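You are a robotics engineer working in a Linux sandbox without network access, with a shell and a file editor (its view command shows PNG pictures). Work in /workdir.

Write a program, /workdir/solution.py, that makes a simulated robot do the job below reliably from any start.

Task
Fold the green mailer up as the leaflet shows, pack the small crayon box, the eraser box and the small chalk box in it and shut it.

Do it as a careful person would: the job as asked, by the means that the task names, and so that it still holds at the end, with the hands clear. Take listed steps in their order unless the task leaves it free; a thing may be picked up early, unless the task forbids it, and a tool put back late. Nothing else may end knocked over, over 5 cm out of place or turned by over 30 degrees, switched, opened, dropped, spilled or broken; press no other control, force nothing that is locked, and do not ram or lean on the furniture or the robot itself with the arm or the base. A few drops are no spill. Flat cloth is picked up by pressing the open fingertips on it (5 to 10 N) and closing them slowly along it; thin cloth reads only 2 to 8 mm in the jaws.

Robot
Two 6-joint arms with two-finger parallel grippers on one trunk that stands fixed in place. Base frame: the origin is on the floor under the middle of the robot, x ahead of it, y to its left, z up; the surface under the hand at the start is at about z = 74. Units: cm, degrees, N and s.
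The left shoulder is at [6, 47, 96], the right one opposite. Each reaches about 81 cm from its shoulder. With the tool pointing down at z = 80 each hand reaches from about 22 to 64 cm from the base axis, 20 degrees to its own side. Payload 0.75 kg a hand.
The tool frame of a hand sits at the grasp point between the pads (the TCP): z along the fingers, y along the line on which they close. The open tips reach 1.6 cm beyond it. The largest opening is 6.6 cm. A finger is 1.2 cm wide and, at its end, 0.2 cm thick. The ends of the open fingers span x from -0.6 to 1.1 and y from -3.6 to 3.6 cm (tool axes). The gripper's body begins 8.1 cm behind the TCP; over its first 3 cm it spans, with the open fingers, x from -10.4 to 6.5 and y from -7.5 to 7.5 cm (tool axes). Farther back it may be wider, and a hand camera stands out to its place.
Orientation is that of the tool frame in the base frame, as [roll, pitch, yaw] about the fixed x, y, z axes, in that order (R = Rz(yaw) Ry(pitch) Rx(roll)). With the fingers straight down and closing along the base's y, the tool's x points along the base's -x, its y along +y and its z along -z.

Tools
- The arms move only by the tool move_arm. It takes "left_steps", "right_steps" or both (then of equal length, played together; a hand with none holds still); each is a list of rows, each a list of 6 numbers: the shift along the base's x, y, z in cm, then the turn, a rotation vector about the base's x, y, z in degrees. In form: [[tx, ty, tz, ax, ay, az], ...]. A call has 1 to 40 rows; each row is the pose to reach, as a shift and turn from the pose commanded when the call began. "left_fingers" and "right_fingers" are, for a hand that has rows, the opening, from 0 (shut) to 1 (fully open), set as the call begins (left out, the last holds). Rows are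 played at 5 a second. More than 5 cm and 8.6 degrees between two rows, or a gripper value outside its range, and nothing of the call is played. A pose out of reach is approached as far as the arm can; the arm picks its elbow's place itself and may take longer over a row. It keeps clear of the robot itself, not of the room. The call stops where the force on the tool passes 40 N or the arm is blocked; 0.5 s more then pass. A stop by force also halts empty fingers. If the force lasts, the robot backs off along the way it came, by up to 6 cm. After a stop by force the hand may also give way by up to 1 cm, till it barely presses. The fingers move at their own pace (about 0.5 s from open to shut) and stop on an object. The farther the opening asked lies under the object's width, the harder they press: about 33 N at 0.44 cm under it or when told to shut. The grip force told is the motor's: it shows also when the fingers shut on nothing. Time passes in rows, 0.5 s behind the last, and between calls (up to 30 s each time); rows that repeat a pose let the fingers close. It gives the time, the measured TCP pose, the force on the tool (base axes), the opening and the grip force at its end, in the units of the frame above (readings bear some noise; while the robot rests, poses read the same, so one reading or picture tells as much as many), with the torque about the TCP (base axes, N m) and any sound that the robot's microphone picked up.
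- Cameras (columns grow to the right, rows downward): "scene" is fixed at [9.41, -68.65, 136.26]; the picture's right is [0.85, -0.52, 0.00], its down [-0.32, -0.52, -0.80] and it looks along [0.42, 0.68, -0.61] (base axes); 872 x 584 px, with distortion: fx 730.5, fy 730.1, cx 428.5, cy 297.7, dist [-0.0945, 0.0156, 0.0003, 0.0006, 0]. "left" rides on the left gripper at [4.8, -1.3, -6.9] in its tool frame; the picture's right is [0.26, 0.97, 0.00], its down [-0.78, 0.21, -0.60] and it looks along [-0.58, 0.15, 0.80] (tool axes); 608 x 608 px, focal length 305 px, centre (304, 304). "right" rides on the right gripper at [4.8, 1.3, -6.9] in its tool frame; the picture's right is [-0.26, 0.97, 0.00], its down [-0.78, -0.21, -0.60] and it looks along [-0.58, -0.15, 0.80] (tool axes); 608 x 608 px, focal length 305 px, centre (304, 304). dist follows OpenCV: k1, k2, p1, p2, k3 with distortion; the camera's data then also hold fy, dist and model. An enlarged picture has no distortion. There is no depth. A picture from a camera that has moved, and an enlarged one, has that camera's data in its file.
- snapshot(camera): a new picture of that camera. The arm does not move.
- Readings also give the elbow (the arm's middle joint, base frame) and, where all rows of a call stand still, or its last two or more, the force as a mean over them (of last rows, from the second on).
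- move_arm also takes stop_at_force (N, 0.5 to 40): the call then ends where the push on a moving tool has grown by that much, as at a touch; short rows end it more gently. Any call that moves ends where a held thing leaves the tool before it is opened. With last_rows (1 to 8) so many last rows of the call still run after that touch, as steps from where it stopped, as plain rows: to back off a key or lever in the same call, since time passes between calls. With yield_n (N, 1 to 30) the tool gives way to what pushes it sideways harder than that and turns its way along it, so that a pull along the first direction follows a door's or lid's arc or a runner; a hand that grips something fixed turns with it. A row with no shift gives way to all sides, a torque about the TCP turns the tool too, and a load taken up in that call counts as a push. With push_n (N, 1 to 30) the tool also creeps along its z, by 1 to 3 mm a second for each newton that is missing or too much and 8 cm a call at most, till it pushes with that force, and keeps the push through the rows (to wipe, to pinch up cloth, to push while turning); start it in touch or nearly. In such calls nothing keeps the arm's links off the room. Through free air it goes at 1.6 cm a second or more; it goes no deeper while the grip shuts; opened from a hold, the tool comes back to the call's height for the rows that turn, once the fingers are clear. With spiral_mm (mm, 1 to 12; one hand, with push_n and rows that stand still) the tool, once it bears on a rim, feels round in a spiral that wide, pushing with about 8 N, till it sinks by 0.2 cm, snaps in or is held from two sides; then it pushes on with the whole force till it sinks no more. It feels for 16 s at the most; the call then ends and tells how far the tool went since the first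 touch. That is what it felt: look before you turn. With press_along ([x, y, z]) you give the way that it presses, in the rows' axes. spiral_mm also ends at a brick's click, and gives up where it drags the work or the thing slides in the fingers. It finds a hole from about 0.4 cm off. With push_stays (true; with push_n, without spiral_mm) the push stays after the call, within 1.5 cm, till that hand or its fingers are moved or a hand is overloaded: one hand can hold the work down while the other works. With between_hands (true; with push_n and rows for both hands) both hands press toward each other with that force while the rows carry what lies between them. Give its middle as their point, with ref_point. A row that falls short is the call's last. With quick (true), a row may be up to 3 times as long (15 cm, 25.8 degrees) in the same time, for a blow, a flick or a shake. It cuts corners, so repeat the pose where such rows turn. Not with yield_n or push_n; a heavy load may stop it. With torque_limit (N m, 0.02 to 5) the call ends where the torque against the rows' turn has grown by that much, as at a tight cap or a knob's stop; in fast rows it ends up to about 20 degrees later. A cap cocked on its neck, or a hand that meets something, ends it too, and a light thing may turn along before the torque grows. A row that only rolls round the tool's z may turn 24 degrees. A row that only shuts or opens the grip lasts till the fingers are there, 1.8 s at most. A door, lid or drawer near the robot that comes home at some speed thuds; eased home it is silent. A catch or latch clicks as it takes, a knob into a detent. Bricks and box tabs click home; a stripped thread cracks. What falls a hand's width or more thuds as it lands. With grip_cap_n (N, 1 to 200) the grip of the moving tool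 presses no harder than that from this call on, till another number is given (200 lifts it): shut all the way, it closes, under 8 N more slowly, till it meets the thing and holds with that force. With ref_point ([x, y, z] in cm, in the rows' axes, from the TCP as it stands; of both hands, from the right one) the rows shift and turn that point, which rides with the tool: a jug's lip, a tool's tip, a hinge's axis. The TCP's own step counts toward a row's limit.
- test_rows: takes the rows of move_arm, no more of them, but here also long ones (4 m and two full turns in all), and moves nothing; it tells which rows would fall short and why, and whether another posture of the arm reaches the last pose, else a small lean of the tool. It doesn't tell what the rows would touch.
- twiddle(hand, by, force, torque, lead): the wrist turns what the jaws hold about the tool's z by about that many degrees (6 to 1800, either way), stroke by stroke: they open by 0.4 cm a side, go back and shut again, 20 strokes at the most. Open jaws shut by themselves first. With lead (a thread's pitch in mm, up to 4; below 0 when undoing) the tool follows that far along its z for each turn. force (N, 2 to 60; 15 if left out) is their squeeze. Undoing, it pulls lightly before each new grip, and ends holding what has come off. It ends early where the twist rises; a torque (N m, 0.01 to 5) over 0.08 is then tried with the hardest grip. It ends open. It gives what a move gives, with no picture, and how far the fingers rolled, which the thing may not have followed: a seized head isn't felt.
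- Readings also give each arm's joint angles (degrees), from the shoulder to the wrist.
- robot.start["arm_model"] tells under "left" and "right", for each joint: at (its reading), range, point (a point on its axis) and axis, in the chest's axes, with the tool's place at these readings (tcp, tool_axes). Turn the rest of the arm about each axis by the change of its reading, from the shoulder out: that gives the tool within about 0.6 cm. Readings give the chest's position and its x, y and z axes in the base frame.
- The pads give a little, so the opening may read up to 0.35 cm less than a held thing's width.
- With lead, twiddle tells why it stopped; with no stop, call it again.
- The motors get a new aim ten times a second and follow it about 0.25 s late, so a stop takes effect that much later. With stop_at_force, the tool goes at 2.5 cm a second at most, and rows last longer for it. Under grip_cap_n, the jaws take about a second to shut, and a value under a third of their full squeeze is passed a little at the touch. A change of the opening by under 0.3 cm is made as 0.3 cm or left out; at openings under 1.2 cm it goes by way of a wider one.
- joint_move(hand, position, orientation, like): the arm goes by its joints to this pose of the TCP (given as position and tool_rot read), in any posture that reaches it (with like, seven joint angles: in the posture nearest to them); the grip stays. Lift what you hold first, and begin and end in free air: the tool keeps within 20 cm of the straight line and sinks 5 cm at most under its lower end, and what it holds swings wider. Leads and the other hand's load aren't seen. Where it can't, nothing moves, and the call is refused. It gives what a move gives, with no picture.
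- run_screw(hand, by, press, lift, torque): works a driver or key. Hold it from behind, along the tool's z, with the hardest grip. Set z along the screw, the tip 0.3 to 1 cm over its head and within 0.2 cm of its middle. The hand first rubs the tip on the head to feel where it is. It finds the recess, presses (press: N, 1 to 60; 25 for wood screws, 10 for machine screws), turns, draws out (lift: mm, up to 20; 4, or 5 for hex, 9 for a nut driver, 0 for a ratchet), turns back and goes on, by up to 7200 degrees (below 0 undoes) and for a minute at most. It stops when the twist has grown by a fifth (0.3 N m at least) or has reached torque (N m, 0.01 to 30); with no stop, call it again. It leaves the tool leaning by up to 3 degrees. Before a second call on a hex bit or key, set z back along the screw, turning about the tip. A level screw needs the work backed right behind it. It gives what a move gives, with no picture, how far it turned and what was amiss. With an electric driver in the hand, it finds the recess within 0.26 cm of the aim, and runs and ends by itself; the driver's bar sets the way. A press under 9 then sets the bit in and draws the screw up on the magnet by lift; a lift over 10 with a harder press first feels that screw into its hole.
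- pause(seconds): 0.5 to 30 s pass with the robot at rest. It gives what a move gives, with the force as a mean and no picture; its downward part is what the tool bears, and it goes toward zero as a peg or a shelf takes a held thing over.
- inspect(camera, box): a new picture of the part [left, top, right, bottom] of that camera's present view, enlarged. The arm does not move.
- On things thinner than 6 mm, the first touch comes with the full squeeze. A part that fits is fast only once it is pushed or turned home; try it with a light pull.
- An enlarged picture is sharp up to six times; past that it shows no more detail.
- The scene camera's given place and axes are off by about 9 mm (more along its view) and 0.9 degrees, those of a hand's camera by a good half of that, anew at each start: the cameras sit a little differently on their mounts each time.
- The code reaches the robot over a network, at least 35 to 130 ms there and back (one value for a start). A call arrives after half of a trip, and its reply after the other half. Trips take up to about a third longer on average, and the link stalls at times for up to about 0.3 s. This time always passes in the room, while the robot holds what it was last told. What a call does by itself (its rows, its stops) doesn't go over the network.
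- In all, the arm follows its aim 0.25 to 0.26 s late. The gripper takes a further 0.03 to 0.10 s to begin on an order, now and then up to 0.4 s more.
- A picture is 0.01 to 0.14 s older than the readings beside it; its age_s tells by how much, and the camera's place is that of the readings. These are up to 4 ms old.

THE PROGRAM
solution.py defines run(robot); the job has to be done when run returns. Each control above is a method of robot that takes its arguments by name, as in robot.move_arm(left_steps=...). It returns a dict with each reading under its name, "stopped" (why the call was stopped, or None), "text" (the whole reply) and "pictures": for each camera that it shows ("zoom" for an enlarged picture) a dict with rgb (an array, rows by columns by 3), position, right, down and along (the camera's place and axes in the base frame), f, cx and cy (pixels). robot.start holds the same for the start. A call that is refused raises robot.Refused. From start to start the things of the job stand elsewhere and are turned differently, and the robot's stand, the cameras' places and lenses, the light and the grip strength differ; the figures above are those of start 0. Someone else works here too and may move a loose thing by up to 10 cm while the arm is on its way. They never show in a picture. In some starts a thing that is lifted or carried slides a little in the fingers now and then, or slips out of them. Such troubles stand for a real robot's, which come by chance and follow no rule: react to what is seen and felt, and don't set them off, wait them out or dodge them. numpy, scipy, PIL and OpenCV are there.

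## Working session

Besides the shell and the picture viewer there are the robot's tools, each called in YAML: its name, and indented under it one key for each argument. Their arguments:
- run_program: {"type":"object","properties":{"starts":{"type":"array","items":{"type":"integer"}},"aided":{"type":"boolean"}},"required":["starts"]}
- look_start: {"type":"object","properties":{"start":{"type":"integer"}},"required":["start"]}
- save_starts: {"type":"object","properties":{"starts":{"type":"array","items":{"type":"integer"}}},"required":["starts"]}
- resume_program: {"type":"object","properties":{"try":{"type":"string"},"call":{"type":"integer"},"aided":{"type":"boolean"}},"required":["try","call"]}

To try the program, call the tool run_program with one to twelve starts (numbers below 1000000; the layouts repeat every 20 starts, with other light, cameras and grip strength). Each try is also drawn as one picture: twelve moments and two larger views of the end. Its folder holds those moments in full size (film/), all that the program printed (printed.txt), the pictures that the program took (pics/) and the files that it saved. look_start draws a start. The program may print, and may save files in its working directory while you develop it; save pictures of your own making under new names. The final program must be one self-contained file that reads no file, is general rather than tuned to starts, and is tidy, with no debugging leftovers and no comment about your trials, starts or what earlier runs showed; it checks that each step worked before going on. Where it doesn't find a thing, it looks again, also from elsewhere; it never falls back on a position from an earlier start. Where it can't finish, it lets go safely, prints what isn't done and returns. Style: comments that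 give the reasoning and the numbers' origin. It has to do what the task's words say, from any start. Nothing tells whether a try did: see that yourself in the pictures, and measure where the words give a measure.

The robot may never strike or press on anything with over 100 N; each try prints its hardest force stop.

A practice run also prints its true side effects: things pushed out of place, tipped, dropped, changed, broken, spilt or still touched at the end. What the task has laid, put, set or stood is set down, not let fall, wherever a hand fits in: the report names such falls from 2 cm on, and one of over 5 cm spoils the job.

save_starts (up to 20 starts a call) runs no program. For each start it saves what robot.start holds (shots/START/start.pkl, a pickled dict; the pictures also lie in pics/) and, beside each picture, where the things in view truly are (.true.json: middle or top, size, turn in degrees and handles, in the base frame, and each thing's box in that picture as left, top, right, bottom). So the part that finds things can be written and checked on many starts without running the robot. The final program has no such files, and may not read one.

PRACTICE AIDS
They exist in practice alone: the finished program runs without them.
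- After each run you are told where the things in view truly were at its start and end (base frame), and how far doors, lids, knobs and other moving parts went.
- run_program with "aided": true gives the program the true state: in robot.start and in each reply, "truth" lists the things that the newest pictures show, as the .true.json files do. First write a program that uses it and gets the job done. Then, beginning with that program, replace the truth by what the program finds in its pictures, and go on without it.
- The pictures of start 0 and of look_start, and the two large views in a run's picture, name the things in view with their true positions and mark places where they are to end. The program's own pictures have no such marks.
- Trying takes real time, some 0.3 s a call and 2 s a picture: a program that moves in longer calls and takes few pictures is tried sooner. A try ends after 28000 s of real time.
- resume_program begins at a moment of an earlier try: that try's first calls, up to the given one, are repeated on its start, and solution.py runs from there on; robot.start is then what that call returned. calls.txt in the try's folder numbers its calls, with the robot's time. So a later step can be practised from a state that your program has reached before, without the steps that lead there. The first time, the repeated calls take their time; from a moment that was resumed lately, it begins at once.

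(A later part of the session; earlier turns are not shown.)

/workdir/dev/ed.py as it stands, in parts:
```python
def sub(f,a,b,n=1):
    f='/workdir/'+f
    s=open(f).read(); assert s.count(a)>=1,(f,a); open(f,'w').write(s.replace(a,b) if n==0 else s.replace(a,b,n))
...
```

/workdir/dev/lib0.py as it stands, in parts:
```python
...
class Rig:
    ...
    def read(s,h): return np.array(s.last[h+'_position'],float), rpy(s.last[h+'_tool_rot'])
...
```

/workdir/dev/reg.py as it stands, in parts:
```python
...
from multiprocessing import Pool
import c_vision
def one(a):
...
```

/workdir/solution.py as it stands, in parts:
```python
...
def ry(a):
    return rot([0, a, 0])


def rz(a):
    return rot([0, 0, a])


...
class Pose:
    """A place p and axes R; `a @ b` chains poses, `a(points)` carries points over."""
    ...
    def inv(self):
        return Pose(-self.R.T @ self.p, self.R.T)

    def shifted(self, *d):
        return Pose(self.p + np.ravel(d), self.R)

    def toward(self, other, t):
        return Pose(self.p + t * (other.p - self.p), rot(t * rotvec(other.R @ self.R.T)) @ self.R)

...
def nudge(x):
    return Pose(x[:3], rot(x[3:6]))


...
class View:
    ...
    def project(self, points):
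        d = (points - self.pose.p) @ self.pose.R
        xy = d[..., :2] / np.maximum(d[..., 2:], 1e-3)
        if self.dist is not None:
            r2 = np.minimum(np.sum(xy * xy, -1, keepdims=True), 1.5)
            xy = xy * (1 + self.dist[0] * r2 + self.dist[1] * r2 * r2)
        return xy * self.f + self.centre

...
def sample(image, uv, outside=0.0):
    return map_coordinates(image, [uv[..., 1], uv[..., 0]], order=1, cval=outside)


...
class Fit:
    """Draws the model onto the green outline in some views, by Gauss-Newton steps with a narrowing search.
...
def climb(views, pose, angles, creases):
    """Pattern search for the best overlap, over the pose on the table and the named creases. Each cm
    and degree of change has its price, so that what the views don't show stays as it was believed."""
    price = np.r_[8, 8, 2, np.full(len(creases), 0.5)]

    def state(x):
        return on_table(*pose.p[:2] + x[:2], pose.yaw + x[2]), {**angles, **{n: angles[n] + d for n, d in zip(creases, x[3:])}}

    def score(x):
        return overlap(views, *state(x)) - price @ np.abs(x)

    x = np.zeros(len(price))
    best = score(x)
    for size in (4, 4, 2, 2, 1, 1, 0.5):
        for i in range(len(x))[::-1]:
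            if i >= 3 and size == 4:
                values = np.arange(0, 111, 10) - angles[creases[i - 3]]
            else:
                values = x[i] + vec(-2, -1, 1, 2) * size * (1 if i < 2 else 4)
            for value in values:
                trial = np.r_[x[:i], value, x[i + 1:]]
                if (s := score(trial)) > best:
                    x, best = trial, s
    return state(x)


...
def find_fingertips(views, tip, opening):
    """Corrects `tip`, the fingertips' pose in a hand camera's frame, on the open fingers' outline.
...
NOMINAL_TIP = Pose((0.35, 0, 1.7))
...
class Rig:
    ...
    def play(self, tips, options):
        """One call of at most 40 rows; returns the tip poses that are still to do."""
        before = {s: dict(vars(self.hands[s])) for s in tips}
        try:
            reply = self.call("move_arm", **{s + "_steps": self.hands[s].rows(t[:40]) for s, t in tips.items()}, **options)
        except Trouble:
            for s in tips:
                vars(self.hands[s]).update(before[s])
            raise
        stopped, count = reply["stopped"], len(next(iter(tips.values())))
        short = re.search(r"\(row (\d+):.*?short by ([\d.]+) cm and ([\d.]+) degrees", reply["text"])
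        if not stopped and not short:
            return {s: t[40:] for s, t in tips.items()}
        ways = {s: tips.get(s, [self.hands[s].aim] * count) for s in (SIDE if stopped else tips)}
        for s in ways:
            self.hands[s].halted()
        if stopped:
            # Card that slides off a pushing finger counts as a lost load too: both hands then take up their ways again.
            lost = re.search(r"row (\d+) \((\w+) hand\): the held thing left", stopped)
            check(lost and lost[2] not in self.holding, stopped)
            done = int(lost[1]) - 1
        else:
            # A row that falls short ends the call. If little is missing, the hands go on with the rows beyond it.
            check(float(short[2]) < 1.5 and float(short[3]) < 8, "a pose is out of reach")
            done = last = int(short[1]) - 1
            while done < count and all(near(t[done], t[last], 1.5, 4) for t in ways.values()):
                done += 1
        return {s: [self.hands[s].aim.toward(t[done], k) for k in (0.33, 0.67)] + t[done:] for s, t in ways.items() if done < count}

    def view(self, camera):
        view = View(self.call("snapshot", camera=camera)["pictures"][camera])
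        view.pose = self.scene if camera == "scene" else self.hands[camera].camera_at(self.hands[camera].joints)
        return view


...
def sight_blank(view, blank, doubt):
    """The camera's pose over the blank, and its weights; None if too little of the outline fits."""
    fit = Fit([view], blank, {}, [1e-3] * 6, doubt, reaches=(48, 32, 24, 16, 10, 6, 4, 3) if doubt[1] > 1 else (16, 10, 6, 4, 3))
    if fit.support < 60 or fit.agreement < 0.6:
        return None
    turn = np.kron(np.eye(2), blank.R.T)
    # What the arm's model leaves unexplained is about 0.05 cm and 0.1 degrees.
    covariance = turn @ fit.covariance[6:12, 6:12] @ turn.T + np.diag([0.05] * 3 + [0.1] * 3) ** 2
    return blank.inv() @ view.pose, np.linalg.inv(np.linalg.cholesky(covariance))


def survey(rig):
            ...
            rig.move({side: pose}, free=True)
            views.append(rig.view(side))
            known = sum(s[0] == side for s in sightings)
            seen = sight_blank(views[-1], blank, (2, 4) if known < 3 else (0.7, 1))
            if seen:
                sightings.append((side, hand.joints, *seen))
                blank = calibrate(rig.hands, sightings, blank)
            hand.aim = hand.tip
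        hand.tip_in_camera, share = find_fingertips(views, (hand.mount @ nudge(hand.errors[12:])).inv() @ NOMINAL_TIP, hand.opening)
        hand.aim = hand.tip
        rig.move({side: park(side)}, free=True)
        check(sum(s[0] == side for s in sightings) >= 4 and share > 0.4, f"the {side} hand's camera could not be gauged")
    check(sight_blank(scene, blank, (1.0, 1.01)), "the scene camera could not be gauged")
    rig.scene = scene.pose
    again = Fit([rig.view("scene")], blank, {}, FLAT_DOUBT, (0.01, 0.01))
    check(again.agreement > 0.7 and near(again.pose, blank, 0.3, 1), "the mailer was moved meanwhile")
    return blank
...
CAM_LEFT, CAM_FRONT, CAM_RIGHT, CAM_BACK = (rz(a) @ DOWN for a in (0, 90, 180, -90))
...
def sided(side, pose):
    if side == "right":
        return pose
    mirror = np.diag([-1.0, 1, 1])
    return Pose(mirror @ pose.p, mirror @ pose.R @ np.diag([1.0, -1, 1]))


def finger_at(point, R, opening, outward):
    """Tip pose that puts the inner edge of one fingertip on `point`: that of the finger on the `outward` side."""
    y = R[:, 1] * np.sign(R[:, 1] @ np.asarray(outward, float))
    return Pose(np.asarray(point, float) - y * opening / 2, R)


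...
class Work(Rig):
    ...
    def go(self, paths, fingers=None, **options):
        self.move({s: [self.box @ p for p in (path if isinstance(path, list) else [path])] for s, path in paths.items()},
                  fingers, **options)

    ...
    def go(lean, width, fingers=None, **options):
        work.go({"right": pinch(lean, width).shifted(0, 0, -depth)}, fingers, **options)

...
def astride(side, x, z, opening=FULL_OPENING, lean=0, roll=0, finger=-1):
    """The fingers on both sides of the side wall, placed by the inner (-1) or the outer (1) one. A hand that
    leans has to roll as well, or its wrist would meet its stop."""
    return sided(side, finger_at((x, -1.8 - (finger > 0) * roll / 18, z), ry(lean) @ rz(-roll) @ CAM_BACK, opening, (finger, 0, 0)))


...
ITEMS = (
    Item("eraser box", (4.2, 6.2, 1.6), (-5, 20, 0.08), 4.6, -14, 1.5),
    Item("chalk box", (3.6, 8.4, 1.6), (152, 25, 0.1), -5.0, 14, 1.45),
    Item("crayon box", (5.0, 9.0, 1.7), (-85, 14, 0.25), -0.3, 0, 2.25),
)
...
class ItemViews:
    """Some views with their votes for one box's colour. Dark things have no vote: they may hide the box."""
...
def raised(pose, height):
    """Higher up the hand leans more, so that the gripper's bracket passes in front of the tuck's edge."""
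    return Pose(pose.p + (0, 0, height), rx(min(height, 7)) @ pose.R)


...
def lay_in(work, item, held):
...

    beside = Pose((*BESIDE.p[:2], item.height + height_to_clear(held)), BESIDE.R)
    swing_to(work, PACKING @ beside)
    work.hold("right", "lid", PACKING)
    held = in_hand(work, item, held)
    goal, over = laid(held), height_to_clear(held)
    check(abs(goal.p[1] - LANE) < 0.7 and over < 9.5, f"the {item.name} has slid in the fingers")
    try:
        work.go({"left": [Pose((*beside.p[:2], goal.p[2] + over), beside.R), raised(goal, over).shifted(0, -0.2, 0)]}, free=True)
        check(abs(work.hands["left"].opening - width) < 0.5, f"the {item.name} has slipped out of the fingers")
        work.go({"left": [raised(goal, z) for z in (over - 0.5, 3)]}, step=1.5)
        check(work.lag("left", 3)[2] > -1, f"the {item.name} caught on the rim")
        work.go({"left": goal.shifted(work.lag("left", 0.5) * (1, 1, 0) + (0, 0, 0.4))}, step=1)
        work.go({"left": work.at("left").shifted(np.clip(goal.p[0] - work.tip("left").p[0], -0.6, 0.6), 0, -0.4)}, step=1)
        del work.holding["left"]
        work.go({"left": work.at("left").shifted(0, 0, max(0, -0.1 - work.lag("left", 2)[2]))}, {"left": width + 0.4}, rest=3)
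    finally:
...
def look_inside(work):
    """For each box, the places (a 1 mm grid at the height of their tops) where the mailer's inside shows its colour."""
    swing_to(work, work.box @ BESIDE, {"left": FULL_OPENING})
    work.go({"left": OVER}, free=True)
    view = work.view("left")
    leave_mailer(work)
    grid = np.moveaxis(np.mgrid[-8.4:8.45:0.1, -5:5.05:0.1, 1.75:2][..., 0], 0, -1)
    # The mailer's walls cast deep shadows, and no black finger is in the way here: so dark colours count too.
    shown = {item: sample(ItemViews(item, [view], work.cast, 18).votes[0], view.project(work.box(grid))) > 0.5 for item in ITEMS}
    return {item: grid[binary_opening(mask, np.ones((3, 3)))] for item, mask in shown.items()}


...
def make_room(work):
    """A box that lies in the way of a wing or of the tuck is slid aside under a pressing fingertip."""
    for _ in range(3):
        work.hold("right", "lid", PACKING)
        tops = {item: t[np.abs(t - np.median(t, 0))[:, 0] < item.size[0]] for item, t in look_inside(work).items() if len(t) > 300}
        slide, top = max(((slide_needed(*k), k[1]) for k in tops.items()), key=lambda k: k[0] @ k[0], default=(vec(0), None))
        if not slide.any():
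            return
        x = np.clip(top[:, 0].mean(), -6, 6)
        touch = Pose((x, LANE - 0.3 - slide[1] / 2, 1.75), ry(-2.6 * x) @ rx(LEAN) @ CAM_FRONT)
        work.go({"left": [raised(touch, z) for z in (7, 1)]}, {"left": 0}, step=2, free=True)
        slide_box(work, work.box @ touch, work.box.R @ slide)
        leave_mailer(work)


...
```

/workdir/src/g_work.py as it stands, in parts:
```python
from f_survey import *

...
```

```bash
cd /workdir; cat dev/ed.py; cat > /tmp/e.py <<'E'
from ed import *
sub('e_rig','''        return {s: [self.hands[s].aim.toward(t[done], k) for k in (0.33, 0.67)] + t[done:] for s, t in ways.items() if done < count}''',
'''        return {s: [self.hands[s].aim.toward(t[done], k) for k in (0.33, 0.67)] + t[done:]
                for s, t in ways.items() if done < count}''')
sub('f_survey','''    fit = Fit([view], blank, {}, [1e-3] * 6, doubt, reaches=(48, 32, 24, 16, 10, 6, 4, 3) if doubt[1] > 1 else (16, 10, 6, 4, 3))''',
'''    reaches = (48, 32, 24, 16, 10, 6, 4, 3) if doubt[1] > 1 else (16, 10, 6, 4, 3)
    fit = Fit([view], blank, {}, [1e-3] * 6, doubt, reaches=reaches)''')
sub('f_survey','''        hand.tip_in_camera, share = find_fingertips(views, (hand.mount @ nudge(hand.errors[12:])).inv() @ NOMINAL_TIP, hand.opening)''',
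'''        expected = (hand.mount @ nudge(hand.errors[12:])).inv() @ NOMINAL_TIP
        hand.tip_in_camera, share = find_fingertips(views, expected, hand.opening)''')
sub('i_sides','''    return sided(side, finger_at((x, -1.8 - (finger > 0) * roll / 18, z), ry(lean) @ rz(-roll) @ CAM_BACK, opening, (finger, 0, 0)))''',
'''    point = (x, -1.8 - (finger > 0) * roll / 18, z)
    return sided(side, finger_at(point, ry(lean) @ rz(-roll) @ CAM_BACK, opening, (finger, 0, 0)))''')
sub('k_pack','''        work.go({"left": [Pose((*beside.p[:2], goal.p[2] + over), beside.R), raised(goal, over).shifted(0, -0.2, 0)]}, free=True)''',
'''        high = Pose((*beside.p[:2], goal.p[2] + over), beside.R)
        work.go({"left": [high, raised(goal, over).shifted(0, -0.2, 0)]}, free=True)''')
sub('k_pack','''    shown = {item: sample(ItemViews(item, [view], work.cast, 18).votes[0], view.project(work.box(grid))) > 0.5 for item in ITEMS}''',
'''    uv = view.project(work.box(grid))
    shown = {item: sample(ItemViews(item, [view], work.cast, 18).votes[0], uv) > 0.5 for item in ITEMS}''')
sub('k_pack','''        tops = {item: t[np.abs(t - np.median(t, 0))[:, 0] < item.size[0]] for item, t in look_inside(work).items() if len(t) > 300}''',
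'''        tops = {item: t[np.abs(t - np.median(t, 0))[:, 0] < item.size[0]]
                for item, t in look_inside(work).items() if len(t) > 300}''')
sub('c_vision','''                trial = np.r_[x[:i], value, x[i + 1:]]
                if (s := score(trial)) > best:
                    x, best = trial, s''','''                candidate = np.r_[x[:i], value, x[i + 1:]]
                if (s := score(candidate)) > best:
                    x, best = candidate, s''')
E
dev/py /tmp/e.py; python3 dev/build.py; cp solution.py old/solution_081.py
```

```text
def sub(f,a,b,n=1):
    f='/workdir/'+f
    s=open(f).read(); assert s.count(a)>=1,(f,a); open(f,'w').write(s.replace(a,b) if n==0 else s.replace(a,b,n))
def between(f,a,b,new):
    f='/workdir/'+f
    s=open(f).read(); i=s.index(a); j=s.index(b,i) if b else len(s); open(f,'w').write(s[:i]+new+s[j:])
unused ['run']
undefined []
twice set()
1961 lines; long: [(784, 132), (857, 132), (1320, 132), (1743, 131)]
Traceback (most recent call last):
  File "/tmp/e.py", line 2, in <module>
    sub('e_rig','''        return {s: [self.hands[s].aim.toward(t[done], k) for k in (0.33, 0.67)] + t[done:] for s, t in ways.items() if done < count}''',
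    ~~~^^^^^^^^^^^^^^^^^^^^^^^^^^^^^^^^^^^^^^^^^^^^^^^^^^^^^^^^^^^^^^^^^^^^^^^^^^^^^^^^^^^^^^^^^^^^^^^^^^^^^^^^^^^^^^^^^^^^^^^^^^^^^^^^^^^^^^^^^^^^^^^^^^^^
    '''        return {s: [self.hands[s].aim.toward(t[done], k) for k in (0.33, 0.67)] + t[done:]
    ^^^^^^^^^^^^^^^^^^^^^^^^^^^^^^^^^^^^^^^^^^^^^^^^^^^^^^^^^^^^^^^^^^^^^^^^^^^^^^^^^^^^^^^^^^^^^
                    for s, t in ways.items() if done < count}''')
                    ^^^^^^^^^^^^^^^^^^^^^^^^^^^^^^^^^^^^^^^^^^^^^
  File "/workdir/dev/ed.py", line 3, in sub
    s=open(f).read(); assert s.count(a)>=1,(f,a); open(f,'w').write(s.replace(a,b) if n==0 else s.replace(a,b,n))
      ~~~~^^^
FileNotFoundError: [Errno 2] No such file or directory: '/workdir/e_rig'
```

```bash
cd /workdir; sed -i -E "s/^sub\('([a-z]_[a-z]+)'/sub('src\/\1.py'/" /tmp/e.py; dev/py /tmp/e.py && python3 dev/build.py && cp solution.py old/solution_081.py; python3 -c "import ast;ast.parse(open('/workdir/solution.py').read())"; grep -c workdir solution.py
```

```text
unused ['run']
undefined []
twice set()
1968 lines; long: []
0
```

run_program:
  starts: [52,53,54,55,56,57,58,59,60,61,62,63]

```text
start 52: the program ran to its end; ended at 1025 s after 533 calls; force stops 0; side effects: none; picture: runs/081_start52/film.png
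truly, at the start (base frame, cm): green mailer middle [31.9, -16.0, 74.1], turned -134.0 degrees; small crayon box middle [36.8, 21.9, 75.2], turned 74.0 degrees; green mailer inside top [32.2, -16.3, 74.3], turned -134.0 degrees; eraser box middle [44.9, 19.0, 75.2], turned 74.0 degrees; small chalk box middle [52.4, 16.4, 75.2], turned 74.0 degrees; green mailer front wall middle [26.1, -10.4, 74.1], turned to 0.0 degrees (shut 90.0, open 0.0); supply tray middle [44.9, 19.0, 74.5], turned 71.0 degrees; green mailer right front ear middle [18.4, -18.6, 74.1], turned to -0.0 degrees (shut 90.0, open 0.0); green mailer left front ear middle [33.9, -2.4, 74.1], turned to -0.0 degrees (shut 90.0, open 0.0); green mailer right outer wall middle [23.4, -24.8, 74.1], turned to -0.0 degrees (shut 90.0, open 0.0); green mailer left outer wall middle [40.3, -7.1, 74.1], turned to -0.0 degrees (shut 90.0, open 0.0); green mailer back wall middle [37.7, -21.5, 74.1], turned to -0.0 degrees (shut 90.0, open 0.0); green mailer right wall top middle [21.2, -27.2, 74.1], turned to -0.0 degrees (shut 90.0, open 0.0); green mailer left wall top middle [42.6, -4.8, 74.1], turned to -0.0 degrees (shut 90.0, open 0.0); green mailer right back ear middle [29.8, -29.6, 74.1], turned to 0.0 degrees (shut 90.0, open 0.0); green mailer left back ear middle [45.4, -13.3, 74.1], turned to 0.0 degrees (shut 90.0, open 0.0)
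truly, at the end (base frame, cm): green mailer right wall top middle [36.4, -18.3, 79.9], turned to 93.7 degrees (shut 90.0, open 0.0); green mailer left wall top middle [31.1, -1.0, 79.9], turned to 93.8 degrees (shut 90.0, open 0.0); green mailer right outer wall middle [36.5, -18.6, 77.1], turned to 89.5 degrees (shut 90.0, open 0.0); green mailer left outer wall middle [31.0, -0.7, 77.1], turned to 89.5 degrees (shut 90.0, open 0.0); green mailer right inner wall middle [36.3, -17.9, 77.1], turned to 85.5 degrees (shut 90.0, open 0.0); green mailer right lid wing middle [36.2, -17.3, 77.6], turned to 93.2 degrees (shut 90.0, open 0.0); green mailer left inner wall middle [31.2, -1.4, 77.1], turned to 85.5 degrees (shut 90.0, open 0.0); green mailer left lid wing middle [31.4, -1.8, 77.6], turned to 90.6 degrees (shut 90.0, open 0.0); green mailer lid middle [33.8, -9.6, 79.7], turned to 91.5 degrees (shut 90.0, open 0.0); supply tray middle [44.9, 19.0, 74.5], turned 71.0 degrees; green mailer back wall middle [38.6, -8.2, 77.1], turned to 91.2 degrees (shut 90.0, open 0.0); green mailer tuck flap middle [29.1, -11.1, 76.9], turned to 88.1 degrees (shut 90.0, open 0.0); green mailer front wall middle [28.8, -11.2, 77.0], turned to 89.3 degrees (shut 90.0, open 0.0); day cup middle [48.0, -55.3, 75.5], turned -90.0 degrees; mailer leaflet middle [71.0, -27.2, 87.3], turned -103.0 degrees; day cup middle [41.0, -57.4, 75.5], turned -90.0 degrees
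truly, parts that move: green mailer front wall turns from 90 (shut) to 0 (open) degrees: 0 at the start, 0 to 143.5 on the way, 89.3 at the end; green mailer right front ear turns from 90 (shut) to 0 (open) degrees: -0 at the start, -14.8 to 152.6 on the way, 89.4 at the end; green mailer left front ear turns from 90 (shut) to 0 (open) degrees: -0 at the start, -14.8 to 145.9 on the way, 89.4 at the end; green mailer right outer wall turns from 90 (shut) to 0 (open) degrees: -0 at the start, -0.1 to 90.4 on the way, 89.5 at the end; green mailer left outer wall turns from 90 (shut) to 0 (open) degrees: -0 at the start, -0 to 90.5 on the way, 89.5 at the end; green mailer back wall turns from 90 (shut) to 0 (open) degrees: -0 at the start, -0.1 to 138.9 on the way, 91.2 at the end; green mailer right wall top turns from 90 (shut) to 0 (open) degrees: -0 at the start, -0 to 97.7 on the way, 93.7 at the end; green mailer left wall top turns from 90 (shut) to 0 (open) degrees: -0 at the start, -0.2 to 99.5 on the way, 93.8 at the end
The mailer is folded, packed and shut.

start 53: the program ran to its end; ended at 1023 s after 532 calls; force stops 0; side effects: none; picture: runs/081_start53/film.png
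truly, at the start (base frame, cm): green mailer middle [31.6, -14.7, 74.1], turned -111.0 degrees; small crayon box middle [39.5, 16.8, 75.2], turned 119.0 degrees; green mailer inside top [32.0, -14.9, 74.3], turned -111.0 degrees; eraser box middle [47.3, 20.6, 75.2], turned 119.0 degrees; small chalk box middle [54.5, 24.1, 75.2], turned 119.0 degrees; supply tray middle [47.3, 20.6, 74.5], turned 116.0 degrees; green mailer back wall middle [39.2, -17.6, 74.1], turned to -0.0 degrees (shut 90.0, open 0.0); green mailer front wall middle [24.1, -11.9, 74.1], turned to 0.0 degrees (shut 90.0, open 0.0); green mailer left outer wall middle [36.0, -3.3, 74.1], turned to -0.0 degrees (shut 90.0, open 0.0); green mailer left inner wall middle [38.2, 2.7, 74.1], turned to -0.0 degrees (shut 90.0, open 0.0); green mailer left back ear middle [43.0, -7.0, 74.1], turned to 0.0 degrees (shut 90.0, open 0.0); green mailer left front ear middle [28.2, -1.4, 74.1], turned to -0.0 degrees (shut 90.0, open 0.0); green mailer right outer wall middle [27.3, -26.2, 74.1], turned to -0.0 degrees (shut 90.0, open 0.0); green mailer left wall top middle [37.1, -0.2, 74.1], turned to -0.0 degrees (shut 90.0, open 0.0); green mailer right back ear middle [35.0, -28.0, 74.1], turned to 0.0 degrees (shut 90.0, open 0.0); green mailer right front ear middle [20.2, -22.4, 74.1], turned to -0.0 degrees (shut 90.0, open 0.0)
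truly, at the end (base frame, cm): green mailer right wall top middle [35.1, -19.2, 79.9], turned to 93.6 degrees (shut 90.0, open 0.0); green mailer left wall top middle [29.7, -2.0, 79.9], turned to 93.9 degrees (shut 90.0, open 0.0); green mailer right outer wall middle [35.2, -19.5, 77.1], turned to 89.5 degrees (shut 90.0, open 0.0); green mailer left outer wall middle [29.6, -1.6, 77.1], turned to 89.5 degrees (shut 90.0, open 0.0); green mailer right inner wall middle [35.0, -18.8, 77.1], turned to 85.7 degrees (shut 90.0, open 0.0); green mailer right lid wing middle [35.0, -18.3, 77.6], turned to 90.8 degrees (shut 90.0, open 0.0); green mailer left inner wall middle [29.8, -2.3, 77.1], turned to 85.4 degrees (shut 90.0, open 0.0); green mailer left lid wing middle [30.1, -2.9, 77.6], turned to 95.8 degrees (shut 90.0, open 0.0); green mailer lid middle [32.5, -10.6, 79.7], turned to 91.4 degrees (shut 90.0, open 0.0); green mailer back wall middle [37.3, -9.0, 77.1], turned to 91.2 degrees (shut 90.0, open 0.0); green mailer tuck flap middle [27.8, -12.0, 76.9], turned to 88.1 degrees (shut 90.0, open 0.0); green mailer front wall middle [27.5, -12.1, 77.0], turned to 89.2 degrees (shut 90.0, open 0.0); supply tray middle [47.3, 20.6, 74.5], turned 116.0 degrees; day cup middle [46.0, -57.4, 75.5], turned -90.0 degrees; day cup middle [53.0, -55.3, 75.5], turned -90.0 degrees; mailer leaflet middle [73.4, -21.9, 87.3], turned -73.0 degrees
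truly, parts that move: green mailer back wall turns from 90 (shut) to 0 (open) degrees: -0 at the start, -0.1 to 139.4 on the way, 91.2 at the end; green mailer front wall turns from 90 (shut) to 0 (open) degrees: 0 at the start, 0 to 142 on the way, 89.2 at the end; green mailer left outer wall turns from 90 (shut) to 0 (open) degrees: -0 at the start, -0.1 to 90.5 on the way, 89.5 at the end; green mailer left inner wall turns from 90 (shut) to 0 (open) degrees: -0 at the start, -0 to 109.7 on the way, 85.4 at the end; green mailer left back ear turns from 90 (shut) to 0 (open) degrees: 0 at the start, -1.1 to 132.9 on the way, 89.5 at the end; green mailer left front ear turns from 90 (shut) to 0 (open) degrees: -0 at the start, -11.6 to 148 on the way, 89.4 at the end; green mailer right outer wall turns from 90 (shut) to 0 (open) degrees: -0 at the start, -0.1 to 90.5 on the way, 89.5 at the end; green mailer left wall top turns from 90 (shut) to 0 (open) degrees: -0 at the start, -0 to 99.1 on the way, 93.9 at the end
The mailer is folded, packed and shut.

start 54: the program ran to its end; ended at 1006 s after 508 calls; force stops 0; side effects: none; picture: runs/081_start54/film.png
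truly, at the start (base frame, cm): green mailer middle [33.2, -15.7, 74.1], turned -94.0 degrees; small crayon box middle [46.6, 25.6, 75.2], turned 93.0 degrees; green mailer inside top [33.6, -15.7, 74.3], turned -94.0 degrees; eraser box middle [55.2, 25.5, 75.2], turned 93.0 degrees; small chalk box middle [63.2, 25.5, 75.2], turned 93.0 degrees; green mailer back wall middle [41.2, -16.3, 74.1], turned to -0.0 degrees (shut 90.0, open 0.0); green mailer left back ear middle [41.9, -5.0, 74.1], turned to 0.0 degrees (shut 90.0, open 0.0); green mailer lid middle [49.1, -16.8, 74.1], turned to -0.0 degrees (shut 90.0, open 0.0); green mailer left outer wall middle [34.0, -3.5, 74.1], turned to -0.0 degrees (shut 90.0, open 0.0); green mailer right back ear middle [40.3, -27.5, 74.1], turned to 0.0 degrees (shut 90.0, open 0.0); green mailer front wall middle [25.2, -15.1, 74.1], turned to -0.0 degrees (shut 90.0, open 0.0); green mailer left lid wing middle [49.8, -6.5, 74.1], turned to 0.0 degrees (shut 90.0, open 0.0); green mailer right outer wall middle [32.3, -27.9, 74.1], turned to -0.0 degrees (shut 90.0, open 0.0); green mailer left wall top middle [34.3, -0.3, 74.1], turned to -0.0 degrees (shut 90.0, open 0.0); green mailer right lid wing middle [48.4, -27.1, 74.1], turned to 0.0 degrees (shut 90.0, open 0.0); green mailer left front ear middle [26.1, -3.9, 74.1], turned to -0.0 degrees (shut 90.0, open 0.0)
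truly, at the end (base frame, cm): green mailer left wall top middle [30.9, -1.6, 79.9], turned to 93.7 degrees (shut 90.0, open 0.0); green mailer right wall top middle [36.0, -19.0, 79.9], turned to 93.5 degrees (shut 90.0, open 0.0); green mailer right outer wall middle [36.1, -19.3, 77.1], turned to 89.5 degrees (shut 90.0, open 0.0); green mailer left outer wall middle [30.8, -1.3, 77.1], turned to 89.5 degrees (shut 90.0, open 0.0); green mailer right inner wall middle [35.9, -18.6, 77.1], turned to 85.8 degrees (shut 90.0, open 0.0); green mailer left inner wall middle [31.0, -2.0, 77.1], turned to 85.6 degrees (shut 90.0, open 0.0); green mailer right lid wing middle [35.8, -18.0, 77.6], turned to 94.2 degrees (shut 90.0, open 0.0); green mailer left lid wing middle [31.3, -2.6, 77.6], turned to 94.5 degrees (shut 90.0, open 0.0); green mailer lid middle [33.5, -10.3, 79.7], turned to 91.4 degrees (shut 90.0, open 0.0); green mailer back wall middle [38.4, -8.9, 77.1], turned to 91.2 degrees (shut 90.0, open 0.0); green mailer front wall middle [28.5, -11.8, 77.0], turned to 89.2 degrees (shut 90.0, open 0.0); day cup middle [51.0, -52.4, 75.5], turned -90.0 degrees; day cup middle [58.0, -50.3, 75.5], turned -90.0 degrees; day cup middle [51.0, -59.7, 75.5], turned -90.0 degrees; supply tray middle [55.2, 25.5, 74.5], turned 90.0 degrees; day cup middle [58.0, -57.5, 75.5], turned -90.0 degrees
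truly, parts that move: green mailer back wall turns from 90 (shut) to 0 (open) degrees: -0 at the start, -0 to 138.7 on the way, 91.2 at the end; green mailer left back ear turns from 90 (shut) to 0 (open) degrees: 0 at the start, -1.2 to 132.6 on the way, 89.5 at the end; green mailer lid turns from 90 (shut) to 0 (open) degrees: -0 at the start, -2.4 to 91.5 on the way, 91.4 at the end; green mailer left outer wall turns from 90 (shut) to 0 (open) degrees: -0 at the start, -0 to 90.5 on the way, 89.5 at the end; green mailer right back ear turns from 90 (shut) to 0 (open) degrees: 0 at the start, -21.8 to 136.1 on the way, 89.4 at the end; green mailer front wall turns from 90 (shut) to 0 (open) degrees: -0 at the start, -0 to 143 on the way, 89.2 at the end; green mailer left lid wing turns from 90 (shut) to 0 (open) degrees: 0 at the start, 0 to 158.8 on the way, 94.5 at the end; green mailer right outer wall turns from 90 (shut) to 0 (open) degrees: -0 at the start, -0 to 90.5 on the way, 89.5 at the end
Trouble at 'pack the chalk box': the chalk box is not where it was
The mailer is folded, packed and shut.

start 55: the program ran to its end; ended at 989 s after 500 calls; force stops 0; side effects: none; picture: runs/081_start55/film.png
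truly, at the start (base frame, cm): green mailer middle [39.8, -17.1, 74.1], turned -116.0 degrees; small crayon box middle [34.6, 22.8, 75.2], turned 91.0 degrees; green mailer inside top [40.2, -17.3, 74.3], turned -116.0 degrees; eraser box middle [43.2, 22.6, 75.2], turned 91.0 degrees; small chalk box middle [51.2, 22.4, 75.2], turned 91.0 degrees; supply tray middle [43.2, 22.6, 74.5], turned 88.0 degrees; green mailer front wall middle [32.6, -13.6, 74.1], turned to 0.0 degrees (shut 90.0, open 0.0); green mailer right front ear middle [27.7, -23.7, 74.1], turned to -0.0 degrees (shut 90.0, open 0.0); green mailer left front ear middle [37.7, -3.6, 74.1], turned to -0.0 degrees (shut 90.0, open 0.0); green mailer right outer wall middle [34.4, -28.1, 74.1], turned to -0.0 degrees (shut 90.0, open 0.0); green mailer left outer wall middle [45.3, -6.2, 74.1], turned to -0.0 degrees (shut 90.0, open 0.0); green mailer back wall middle [47.0, -20.7, 74.1], turned to -0.0 degrees (shut 90.0, open 0.0); green mailer right wall top middle [32.9, -31.0, 74.1], turned to -0.0 degrees (shut 90.0, open 0.0); green mailer left wall top middle [46.7, -3.3, 74.1], turned to -0.0 degrees (shut 90.0, open 0.0); green mailer right back ear middle [41.9, -30.7, 74.1], turned to 0.0 degrees (shut 90.0, open 0.0); green mailer right inner wall middle [31.5, -33.8, 74.1], turned to -0.0 degrees (shut 90.0, open 0.0)
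truly, at the end (base frame, cm): green mailer right wall top middle [35.9, -19.9, 79.9], turned to 93.3 degrees (shut 90.0, open 0.0); green mailer left wall top middle [30.8, -2.6, 79.9], turned to 93.8 degrees (shut 90.0, open 0.0); green mailer right outer wall middle [36.0, -20.2, 77.1], turned to 89.5 degrees (shut 90.0, open 0.0); green mailer left outer wall middle [30.7, -2.3, 77.1], turned to 89.5 degrees (shut 90.0, open 0.0); green mailer right inner wall middle [35.8, -19.6, 77.1], turned to 86.0 degrees (shut 90.0, open 0.0); green mailer right lid wing middle [35.7, -19.0, 77.6], turned to 92.9 degrees (shut 90.0, open 0.0); green mailer left inner wall middle [30.9, -3.0, 77.1], turned to 85.5 degrees (shut 90.0, open 0.0); green mailer left lid wing middle [31.2, -3.4, 77.6], turned to 91.2 degrees (shut 90.0, open 0.0); green mailer lid middle [33.4, -11.2, 79.7], turned to 91.5 degrees (shut 90.0, open 0.0); green mailer back wall middle [38.2, -9.8, 77.1], turned to 91.2 degrees (shut 90.0, open 0.0); green mailer front wall middle [28.4, -12.7, 77.0], turned to 89.3 degrees (shut 90.0, open 0.0); supply tray middle [43.2, 22.6, 74.5], turned 88.0 degrees; day cup middle [51.0, -52.4, 75.5], turned -90.0 degrees; day cup middle [58.0, -50.3, 75.5], turned -90.0 degrees; day cup middle [51.0, -59.7, 75.5], turned -90.0 degrees; day cup middle [58.0, -57.5, 75.5], turned -90.0 degrees
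truly, parts that move: green mailer front wall turns from 90 (shut) to 0 (open) degrees: 0 at the start, 0 to 142.6 on the way, 89.3 at the end; green mailer right front ear turns from 90 (shut) to 0 (open) degrees: -0 at the start, -12.9 to 150.2 on the way, 89.4 at the end; green mailer left front ear turns from 90 (shut) to 0 (open) degrees: -0 at the start, -12.9 to 147.9 on the way, 89.4 at the end; green mailer right outer wall turns from 90 (shut) to 0 (open) degrees: -0 at the start, -0 to 90.5 on the way, 89.5 at the end; green mailer left outer wall turns from 90 (shut) to 0 (open) degrees: -0 at the start, -0 to 90.5 on the way, 89.5 at the end; green mailer back wall turns from 90 (shut) to 0 (open) degrees: -0 at the start, -0 to 138.1 on the way, 91.2 at the end; green mailer right wall top turns from 90 (shut) to 0 (open) degrees: -0 at the start, -0 to 95.9 on the way, 93.3 at the end; green mailer left wall top turns from 90 (shut) to 0 (open) degrees: -0 at the start, -0 to 99.5 on the way, 93.8 at the end
The mailer is folded, packed and shut.

start 56: the program ran to its end; ended at 1002 s after 491 calls; force stops 0; side effects: none; picture: runs/081_start56/film.png
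truly, at the start (base frame, cm): green mailer middle [34.5, -13.4, 74.1], turned -51.0 degrees; small crayon box middle [35.4, 15.9, 75.2], turned 131.0 degrees; green mailer inside top [34.9, -13.1, 74.3], turned -51.0 degrees; eraser box middle [42.1, 21.3, 75.2], turned 131.0 degrees; small chalk box middle [48.4, 26.3, 75.2], turned 131.0 degrees; supply tray middle [42.1, 21.3, 74.5], turned 128.0 degrees; green mailer left lid wing middle [40.6, 4.6, 74.1], turned to 0.0 degrees (shut 90.0, open 0.0); green mailer left back ear middle [33.7, 0.3, 74.1], turned to 0.0 degrees (shut 90.0, open 0.0); green mailer left outer wall middle [26.9, -3.8, 74.1], turned to -0.0 degrees (shut 90.0, open 0.0); green mailer left wall top middle [24.9, -1.3, 74.1], turned to -0.0 degrees (shut 90.0, open 0.0); green mailer left front ear middle [21.4, -9.5, 74.1], turned to -0.0 degrees (shut 90.0, open 0.0); green mailer left inner wall middle [22.9, 1.2, 74.1], turned to -0.0 degrees (shut 90.0, open 0.0); green mailer front wall middle [28.3, -18.4, 74.1], turned to 0.0 degrees (shut 90.0, open 0.0); green mailer back wall middle [40.9, -8.4, 74.1], turned to -0.0 degrees (shut 90.0, open 0.0); green mailer tuck flap middle [52.9, 1.2, 74.1], turned to -0.0 degrees (shut 90.0, open 0.0); green mailer lid middle [47.0, -3.5, 74.1], turned to -0.0 degrees (shut 90.0, open 0.0)
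truly, at the end (base frame, cm): green mailer left wall top middle [31.6, -1.7, 79.9], turned to 93.8 degrees (shut 90.0, open 0.0); green mailer right wall top middle [36.7, -19.0, 79.9], turned to 93.6 degrees (shut 90.0, open 0.0); green mailer left outer wall middle [31.5, -1.4, 77.1], turned to 89.5 degrees (shut 90.0, open 0.0); green mailer right outer wall middle [36.8, -19.3, 77.1], turned to 89.5 degrees (shut 90.0, open 0.0); green mailer left lid wing middle [31.8, -2.6, 77.9], turned to 93.2 degrees (shut 90.0, open 0.0); green mailer left inner wall middle [31.7, -2.1, 77.1], turned to 85.5 degrees (shut 90.0, open 0.0); green mailer right lid wing middle [36.4, -18.1, 77.9], turned to 94.4 degrees (shut 90.0, open 0.0); green mailer lid middle [34.2, -10.3, 80.0], turned to 87.8 degrees (shut 90.0, open 0.0); supply tray middle [42.1, 21.3, 74.5], turned 128.0 degrees; green mailer tuck flap middle [29.4, -11.7, 77.6], turned to 91.7 degrees (shut 90.0, open 0.0); green mailer back wall middle [39.0, -8.9, 77.1], turned to 91.2 degrees (shut 90.0, open 0.0); green mailer front wall middle [29.2, -11.8, 77.0], turned to 89.2 degrees (shut 90.0, open 0.0); day cup middle [46.0, -57.4, 75.5], turned -90.0 degrees; day cup middle [53.0, -55.3, 75.5], turned -90.0 degrees; timer battery middle [61.0, -56.7, 76.9], turned -90.0 degrees; day cup middle [53.0, -62.5, 75.5], turned -90.0 degrees
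truly, parts that move: green mailer left lid wing turns from 90 (shut) to 0 (open) degrees: 0 at the start, -0.6 to 159.3 on the way, 93.2 at the end; green mailer left back ear turns from 90 (shut) to 0 (open) degrees: 0 at the start, -1.2 to 132 on the way, 89.5 at the end; green mailer left outer wall turns from 90 (shut) to 0 (open) degrees: -0 at the start, -0 to 90.5 on the way, 89.5 at the end; green mailer left wall top turns from 90 (shut) to 0 (open) degrees: -0 at the start, -0 to 99.5 on the way, 93.8 at the end; green mailer left front ear turns from 90 (shut) to 0 (open) degrees: -0 at the start, -12.2 to 147.1 on the way, 89.4 at the end; green mailer left inner wall turns from 90 (shut) to 0 (open) degrees: -0 at the start, -0 to 110.6 on the way, 85.5 at the end; green mailer front wall turns from 90 (shut) to 0 (open) degrees: 0 at the start, 0 to 142.3 on the way, 89.2 at the end; green mailer back wall turns from 90 (shut) to 0 (open) degrees: -0 at the start, -0.1 to 139.4 on the way, 91.2 at the end
The mailer is folded, packed and shut.

start 57: the program ran to its end; ended at 1033 s after 521 calls; force stops 0; side effects: none; picture: runs/081_start57/film.png
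truly, at the start (base frame, cm): green mailer middle [37.8, -14.5, 74.1], turned -95.0 degrees; small crayon box middle [51.7, 22.6, 75.2], turned -80.0 degrees; green mailer inside top [38.2, -14.5, 74.3], turned -95.0 degrees; eraser box middle [43.1, 21.5, 75.2], turned -80.0 degrees; small chalk box middle [35.2, 20.5, 75.2], turned -80.0 degrees; supply tray middle [43.1, 21.5, 74.5], turned -83.0 degrees; green mailer front wall middle [29.8, -13.7, 74.1], turned to 0.0 degrees (shut 90.0, open 0.0); green mailer left front ear middle [30.9, -2.6, 74.1], turned to -0.0 degrees (shut 90.0, open 0.0); green mailer right front ear middle [28.9, -24.9, 74.1], turned to -0.0 degrees (shut 90.0, open 0.0); green mailer left outer wall middle [38.9, -2.2, 74.1], turned to -0.0 degrees (shut 90.0, open 0.0); green mailer back wall middle [45.9, -15.2, 74.1], turned to -0.0 degrees (shut 90.0, open 0.0); green mailer right outer wall middle [36.7, -26.7, 74.1], turned to -0.0 degrees (shut 90.0, open 0.0); green mailer left inner wall middle [39.5, 4.1, 74.1], turned to -0.0 degrees (shut 90.0, open 0.0); green mailer left wall top middle [39.2, 1.0, 74.1], turned to -0.0 degrees (shut 90.0, open 0.0); green mailer right wall top middle [36.4, -29.9, 74.1], turned to -0.0 degrees (shut 90.0, open 0.0); green mailer left back ear middle [46.7, -4.0, 74.1], turned to 0.0 degrees (shut 90.0, open 0.0)
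truly, at the end (base frame, cm): green mailer left wall top middle [32.0, -1.6, 79.9], turned to 93.6 degrees (shut 90.0, open 0.0); green mailer right wall top middle [37.4, -18.8, 79.9], turned to 93.1 degrees (shut 90.0, open 0.0); green mailer left outer wall middle [31.9, -1.3, 77.1], turned to 89.5 degrees (shut 90.0, open 0.0); green mailer right outer wall middle [37.5, -19.1, 77.1], turned to 89.5 degrees (shut 90.0, open 0.0); green mailer left inner wall middle [32.1, -1.9, 77.1], turned to 85.7 degrees (shut 90.0, open 0.0); green mailer left lid wing middle [32.4, -2.4, 77.6], turned to 91.9 degrees (shut 90.0, open 0.0); green mailer right inner wall middle [37.3, -18.4, 77.1], turned to 86.1 degrees (shut 90.0, open 0.0); green mailer right lid wing middle [37.2, -17.9, 77.6], turned to 93.1 degrees (shut 90.0, open 0.0); green mailer lid middle [34.7, -10.2, 79.7], turned to 91.5 degrees (shut 90.0, open 0.0); supply tray middle [43.1, 21.5, 74.5], turned -83.0 degrees; green mailer back wall middle [39.6, -8.7, 77.1], turned to 91.0 degrees (shut 90.0, open 0.0); green mailer front wall middle [29.8, -11.7, 77.0], turned to 89.4 degrees (shut 90.0, open 0.0); day cup middle [46.0, -57.4, 75.5], turned -90.0 degrees; day cup middle [53.0, -55.3, 75.5], turned -90.0 degrees; timer battery middle [61.0, -56.7, 76.9], turned -90.0 degrees; day cup middle [53.0, -62.5, 75.5], turned -90.0 degrees
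truly, parts that move: green mailer front wall turns from 90 (shut) to 0 (open) degrees: 0 at the start, 0 to 142.5 on the way, 89.4 at the end; green mailer left front ear turns from 90 (shut) to 0 (open) degrees: -0 at the start, -12.6 to 149.1 on the way, 89.4 at the end; green mailer right front ear turns from 90 (shut) to 0 (open) degrees: -0 at the start, -12.6 to 152.1 on the way, 89.4 at the end; green mailer left outer wall turns from 90 (shut) to 0 (open) degrees: -0 at the start, -0 to 90.5 on the way, 89.5 at the end; green mailer back wall turns from 90 (shut) to 0 (open) degrees: -0 at the start, -0 to 138.8 on the way, 91 at the end; green mailer right outer wall turns from 90 (shut) to 0 (open) degrees: -0 at the start, -0 to 90.4 on the way, 89.5 at the end; green mailer left inner wall turns from 90 (shut) to 0 (open) degrees: -0 at the start, -0 to 109.8 on the way, 85.7 at the end; green mailer left wall top turns from 90 (shut) to 0 (open) degrees: -0 at the start, -0 to 99.4 on the way, 93.6 at the end
Trouble at 'pack the eraser box': the eraser box is not where it was
The mailer is folded, packed and shut.

start 58: the program ran to its end; ended at 1420 s after 688 calls; force stops 0; side effects: none; picture: runs/081_start58/film.png
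truly, at the start (base frame, cm): green mailer middle [36.1, -26.6, 74.1], turned -58.0 degrees; small crayon box middle [44.1, 9.0, 75.2], turned -94.0 degrees; green mailer inside top [36.5, -26.3, 74.3], turned -58.0 degrees; eraser box middle [35.6, 10.0, 75.2], turned -94.0 degrees; small chalk box middle [27.6, 10.9, 75.2], turned -94.0 degrees; supply tray middle [35.6, 10.0, 74.5], turned -97.0 degrees; green mailer left lid wing middle [44.1, -9.3, 74.1], turned to 0.0 degrees (shut 90.0, open 0.0); green mailer left inner wall middle [26.2, -10.8, 74.1], turned to -0.0 degrees (shut 90.0, open 0.0); green mailer left back ear middle [36.8, -12.8, 74.1], turned to 0.0 degrees (shut 90.0, open 0.0); green mailer left outer wall middle [29.6, -16.2, 74.1], turned to -0.0 degrees (shut 90.0, open 0.0); green mailer left wall top middle [27.9, -13.5, 74.1], turned to -0.0 degrees (shut 90.0, open 0.0); green mailer left front ear middle [23.5, -21.3, 74.1], turned to -0.0 degrees (shut 90.0, open 0.0); green mailer front wall middle [29.4, -30.8, 74.1], turned to 0.0 degrees (shut 90.0, open 0.0); green mailer back wall middle [43.0, -22.2, 74.1], turned to -0.0 degrees (shut 90.0, open 0.0); green mailer lid middle [49.6, -18.0, 74.1], turned to -0.0 degrees (shut 90.0, open 0.0); green mailer right outer wall middle [42.7, -36.9, 74.1], turned to -0.0 degrees (shut 90.0, open 0.0)
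truly, at the end (base frame, cm): green mailer middle [35.2, -10.7, 74.1], turned -92.0 degrees; small crayon box middle [44.1, 11.3, 75.2], turned -89.0 degrees; green mailer inside top [35.6, -10.7, 74.3], turned -92.0 degrees; eraser box middle [35.5, 11.7, 75.2], turned -89.0 degrees; small chalk box middle [27.5, 12.0, 75.2], turned -89.0 degrees; green mailer right lid wing middle [40.1, -21.2, 85.0], turned to 0.2 degrees (shut 90.0, open 0.0); green mailer tuck flap middle [40.4, -10.9, 92.5], turned to -0.0 degrees (shut 90.0, open 0.0); green mailer left lid wing middle [40.7, -0.6, 85.0], turned to 0.1 degrees (shut 90.0, open 0.0); green mailer right wall top middle [35.0, -19.7, 79.9], turned to 91.8 degrees (shut 90.0, open 0.0); green mailer lid middle [40.4, -10.9, 84.9], turned to 1.1 degrees (shut 90.0, open 0.0); green mailer left inner wall middle [35.7, 6.4, 77.8], turned to 0.3 degrees (shut 90.0, open 0.0); green mailer right back ear middle [37.9, -19.8, 76.9], turned to 89.4 degrees (shut 90.0, open 0.0); green mailer right outer wall middle [35.0, -20.1, 77.1], turned to 89.5 degrees (shut 90.0, open 0.0); green mailer right inner wall middle [35.0, -19.4, 77.1], turned to 87.5 degrees (shut 90.0, open 0.0); green mailer right front ear middle [32.0, -19.6, 76.9], turned to 89.4 degrees (shut 90.0, open 0.0); green mailer left wall top middle [35.7, 4.6, 75.3], turned to 45.2 degrees (shut 90.0, open 0.0)
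truly, parts that move: green mailer left lid wing turns from 90 (shut) to 0 (open) degrees: 0 at the start, 0 to 0.2 on the way, 0.1 at the end; green mailer left inner wall turns from 90 (shut) to 0 (open) degrees: -0 at the start, -0.4 to 8.4 on the way, 0.3 at the end; green mailer left back ear turns from 90 (shut) to 0 (open) degrees: 0 at the start, -1.1 to 134.4 on the way, 75.3 at the end; green mailer left outer wall turns from 90 (shut) to 0 (open) degrees: -0 at the start, -0 to 14.7 on the way, 8.5 at the end; green mailer left wall top turns from 90 (shut) to 0 (open) degrees: -0 at the start, -0 to 65.2 on the way, 45.2 at the end; green mailer left front ear turns from 90 (shut) to 0 (open) degrees: -0 at the start, -11.2 to 147.1 on the way, 83.2 at the end; green mailer front wall turns from 90 (shut) to 0 (open) degrees: 0 at the start, 0 to 141.8 on the way, 89.4 at the end; green mailer back wall turns from 90 (shut) to 0 (open) degrees: -0 at the start, -0.1 to 138.4 on the way, 89.3 at the end
Trouble at 'roll the left side wall': the left side wall does not click home
Trouble at 'roll the left side wall': the left side wall does not click home
Trouble at 'roll the left side wall': the left side wall does not click home
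Trouble at 'roll the left side wall': the left side wall does not click home
Trouble at 'roll the left side wall': the left side wall does not click home
Trouble at 'roll the left side wall': the left side wall does not click home
Not done: roll the left side wall; pack the eraser box; pack the chalk box; pack the crayon box; leave the wings room beside the boxes; fold the left wing in; fold the right wing in; fold the tuck; shut the lid

start 59: the program ran to its end; ended at 1119 s after 577 calls; force stops 0; side effects: none; picture: runs/081_start59/film.png
truly, at the start (base frame, cm): green mailer middle [39.3, -16.8, 74.1], turned 45.0 degrees; small crayon box middle [35.0, 14.8, 75.2], turned 126.0 degrees; green mailer inside top [39.0, -16.5, 74.3], turned 45.0 degrees; eraser box middle [42.2, 19.5, 75.2], turned 126.0 degrees; small chalk box middle [48.9, 23.9, 75.2], turned 126.0 degrees; supply tray middle [42.2, 19.5, 74.5], turned 123.0 degrees; green mailer back wall middle [33.6, -11.1, 74.1], turned to -0.0 degrees (shut 90.0, open 0.0); green mailer lid middle [28.0, -5.5, 74.1], turned to -0.0 degrees (shut 90.0, open 0.0); green mailer left back ear middle [25.8, -19.2, 74.1], turned to 0.0 degrees (shut 90.0, open 0.0); green mailer right back ear middle [41.7, -3.3, 74.1], turned to 0.0 degrees (shut 90.0, open 0.0); green mailer left lid wing middle [20.7, -12.8, 74.1], turned to 0.0 degrees (shut 90.0, open 0.0); green mailer right lid wing middle [35.3, 1.8, 74.1], turned to 0.0 degrees (shut 90.0, open 0.0); green mailer left outer wall middle [30.6, -25.5, 74.1], turned to -0.0 degrees (shut 90.0, open 0.0); green mailer right outer wall middle [48.0, -8.2, 74.1], turned to -0.0 degrees (shut 90.0, open 0.0); green mailer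 tuck flap middle [22.7, -0.2, 74.1], turned to -0.0 degrees (shut 90.0, open 0.0); green mailer front wall middle [45.0, -22.5, 74.1], turned to 0.0 degrees (shut 90.0, open 0.0)
truly, at the end (base frame, cm): green mailer left wall top middle [30.8, -1.9, 79.9], turned to 93.6 degrees (shut 90.0, open 0.0); green mailer right wall top middle [36.2, -19.1, 79.9], turned to 93.3 degrees (shut 90.0, open 0.0); green mailer left outer wall middle [30.7, -1.6, 77.1], turned to 89.5 degrees (shut 90.0, open 0.0); green mailer right outer wall middle [36.3, -19.5, 77.1], turned to 89.5 degrees (shut 90.0, open 0.0); green mailer left inner wall middle [30.9, -2.3, 77.1], turned to 85.6 degrees (shut 90.0, open 0.0); green mailer left lid wing middle [31.2, -2.9, 77.6], turned to 96.5 degrees (shut 90.0, open 0.0); green mailer right inner wall middle [36.1, -18.8, 77.1], turned to 86.0 degrees (shut 90.0, open 0.0); green mailer right lid wing middle [36.0, -18.2, 77.6], turned to 94.8 degrees (shut 90.0, open 0.0); supply tray middle [42.2, 19.5, 74.5], turned 123.0 degrees; green mailer lid middle [33.6, -10.5, 79.7], turned to 91.5 degrees (shut 90.0, open 0.0); green mailer back wall middle [38.4, -9.0, 77.1], turned to 90.9 degrees (shut 90.0, open 0.0); green mailer tuck flap middle [28.8, -12.0, 77.0], turned to 88.0 degrees (shut 90.0, open 0.0); green mailer front wall middle [28.6, -12.1, 77.0], turned to 89.5 degrees (shut 90.0, open 0.0); day cup middle [46.0, -57.4, 75.5], turned -90.0 degrees; day cup middle [53.0, -55.3, 75.5], turned -90.0 degrees; timer battery middle [61.0, -56.7, 76.9], turned -90.0 degrees
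truly, parts that move: green mailer back wall turns from 90 (shut) to 0 (open) degrees: -0 at the start, -0.1 to 138.9 on the way, 90.9 at the end; green mailer lid turns from 90 (shut) to 0 (open) degrees: -0 at the start, -6.9 to 91.5 on the way, 91.5 at the end; green mailer left back ear turns from 90 (shut) to 0 (open) degrees: 0 at the start, -1.1 to 134.7 on the way, 89.4 at the end; green mailer right back ear turns from 90 (shut) to 0 (open) degrees: 0 at the start, -21 to 132.6 on the way, 89.4 at the end; green mailer left lid wing turns from 90 (shut) to 0 (open) degrees: 0 at the start, -18.6 to 164.7 on the way, 96.5 at the end; green mailer right lid wing turns from 90 (shut) to 0 (open) degrees: 0 at the start, 0 to 162.1 on the way, 94.8 at the end; green mailer left outer wall turns from 90 (shut) to 0 (open) degrees: -0 at the start, -0.1 to 90.5 on the way, 89.5 at the end; green mailer right outer wall turns from 90 (shut) to 0 (open) degrees: -0 at the start, -0 to 90.5 on the way, 89.5 at the end
Trouble at 'fold the left wing in': the left wing does not stay in
The mailer is folded, packed and shut.

start 60: the program ran to its end; ended at 981 s after 497 calls; force stops 0; side effects: none; picture: runs/081_start60/film.png
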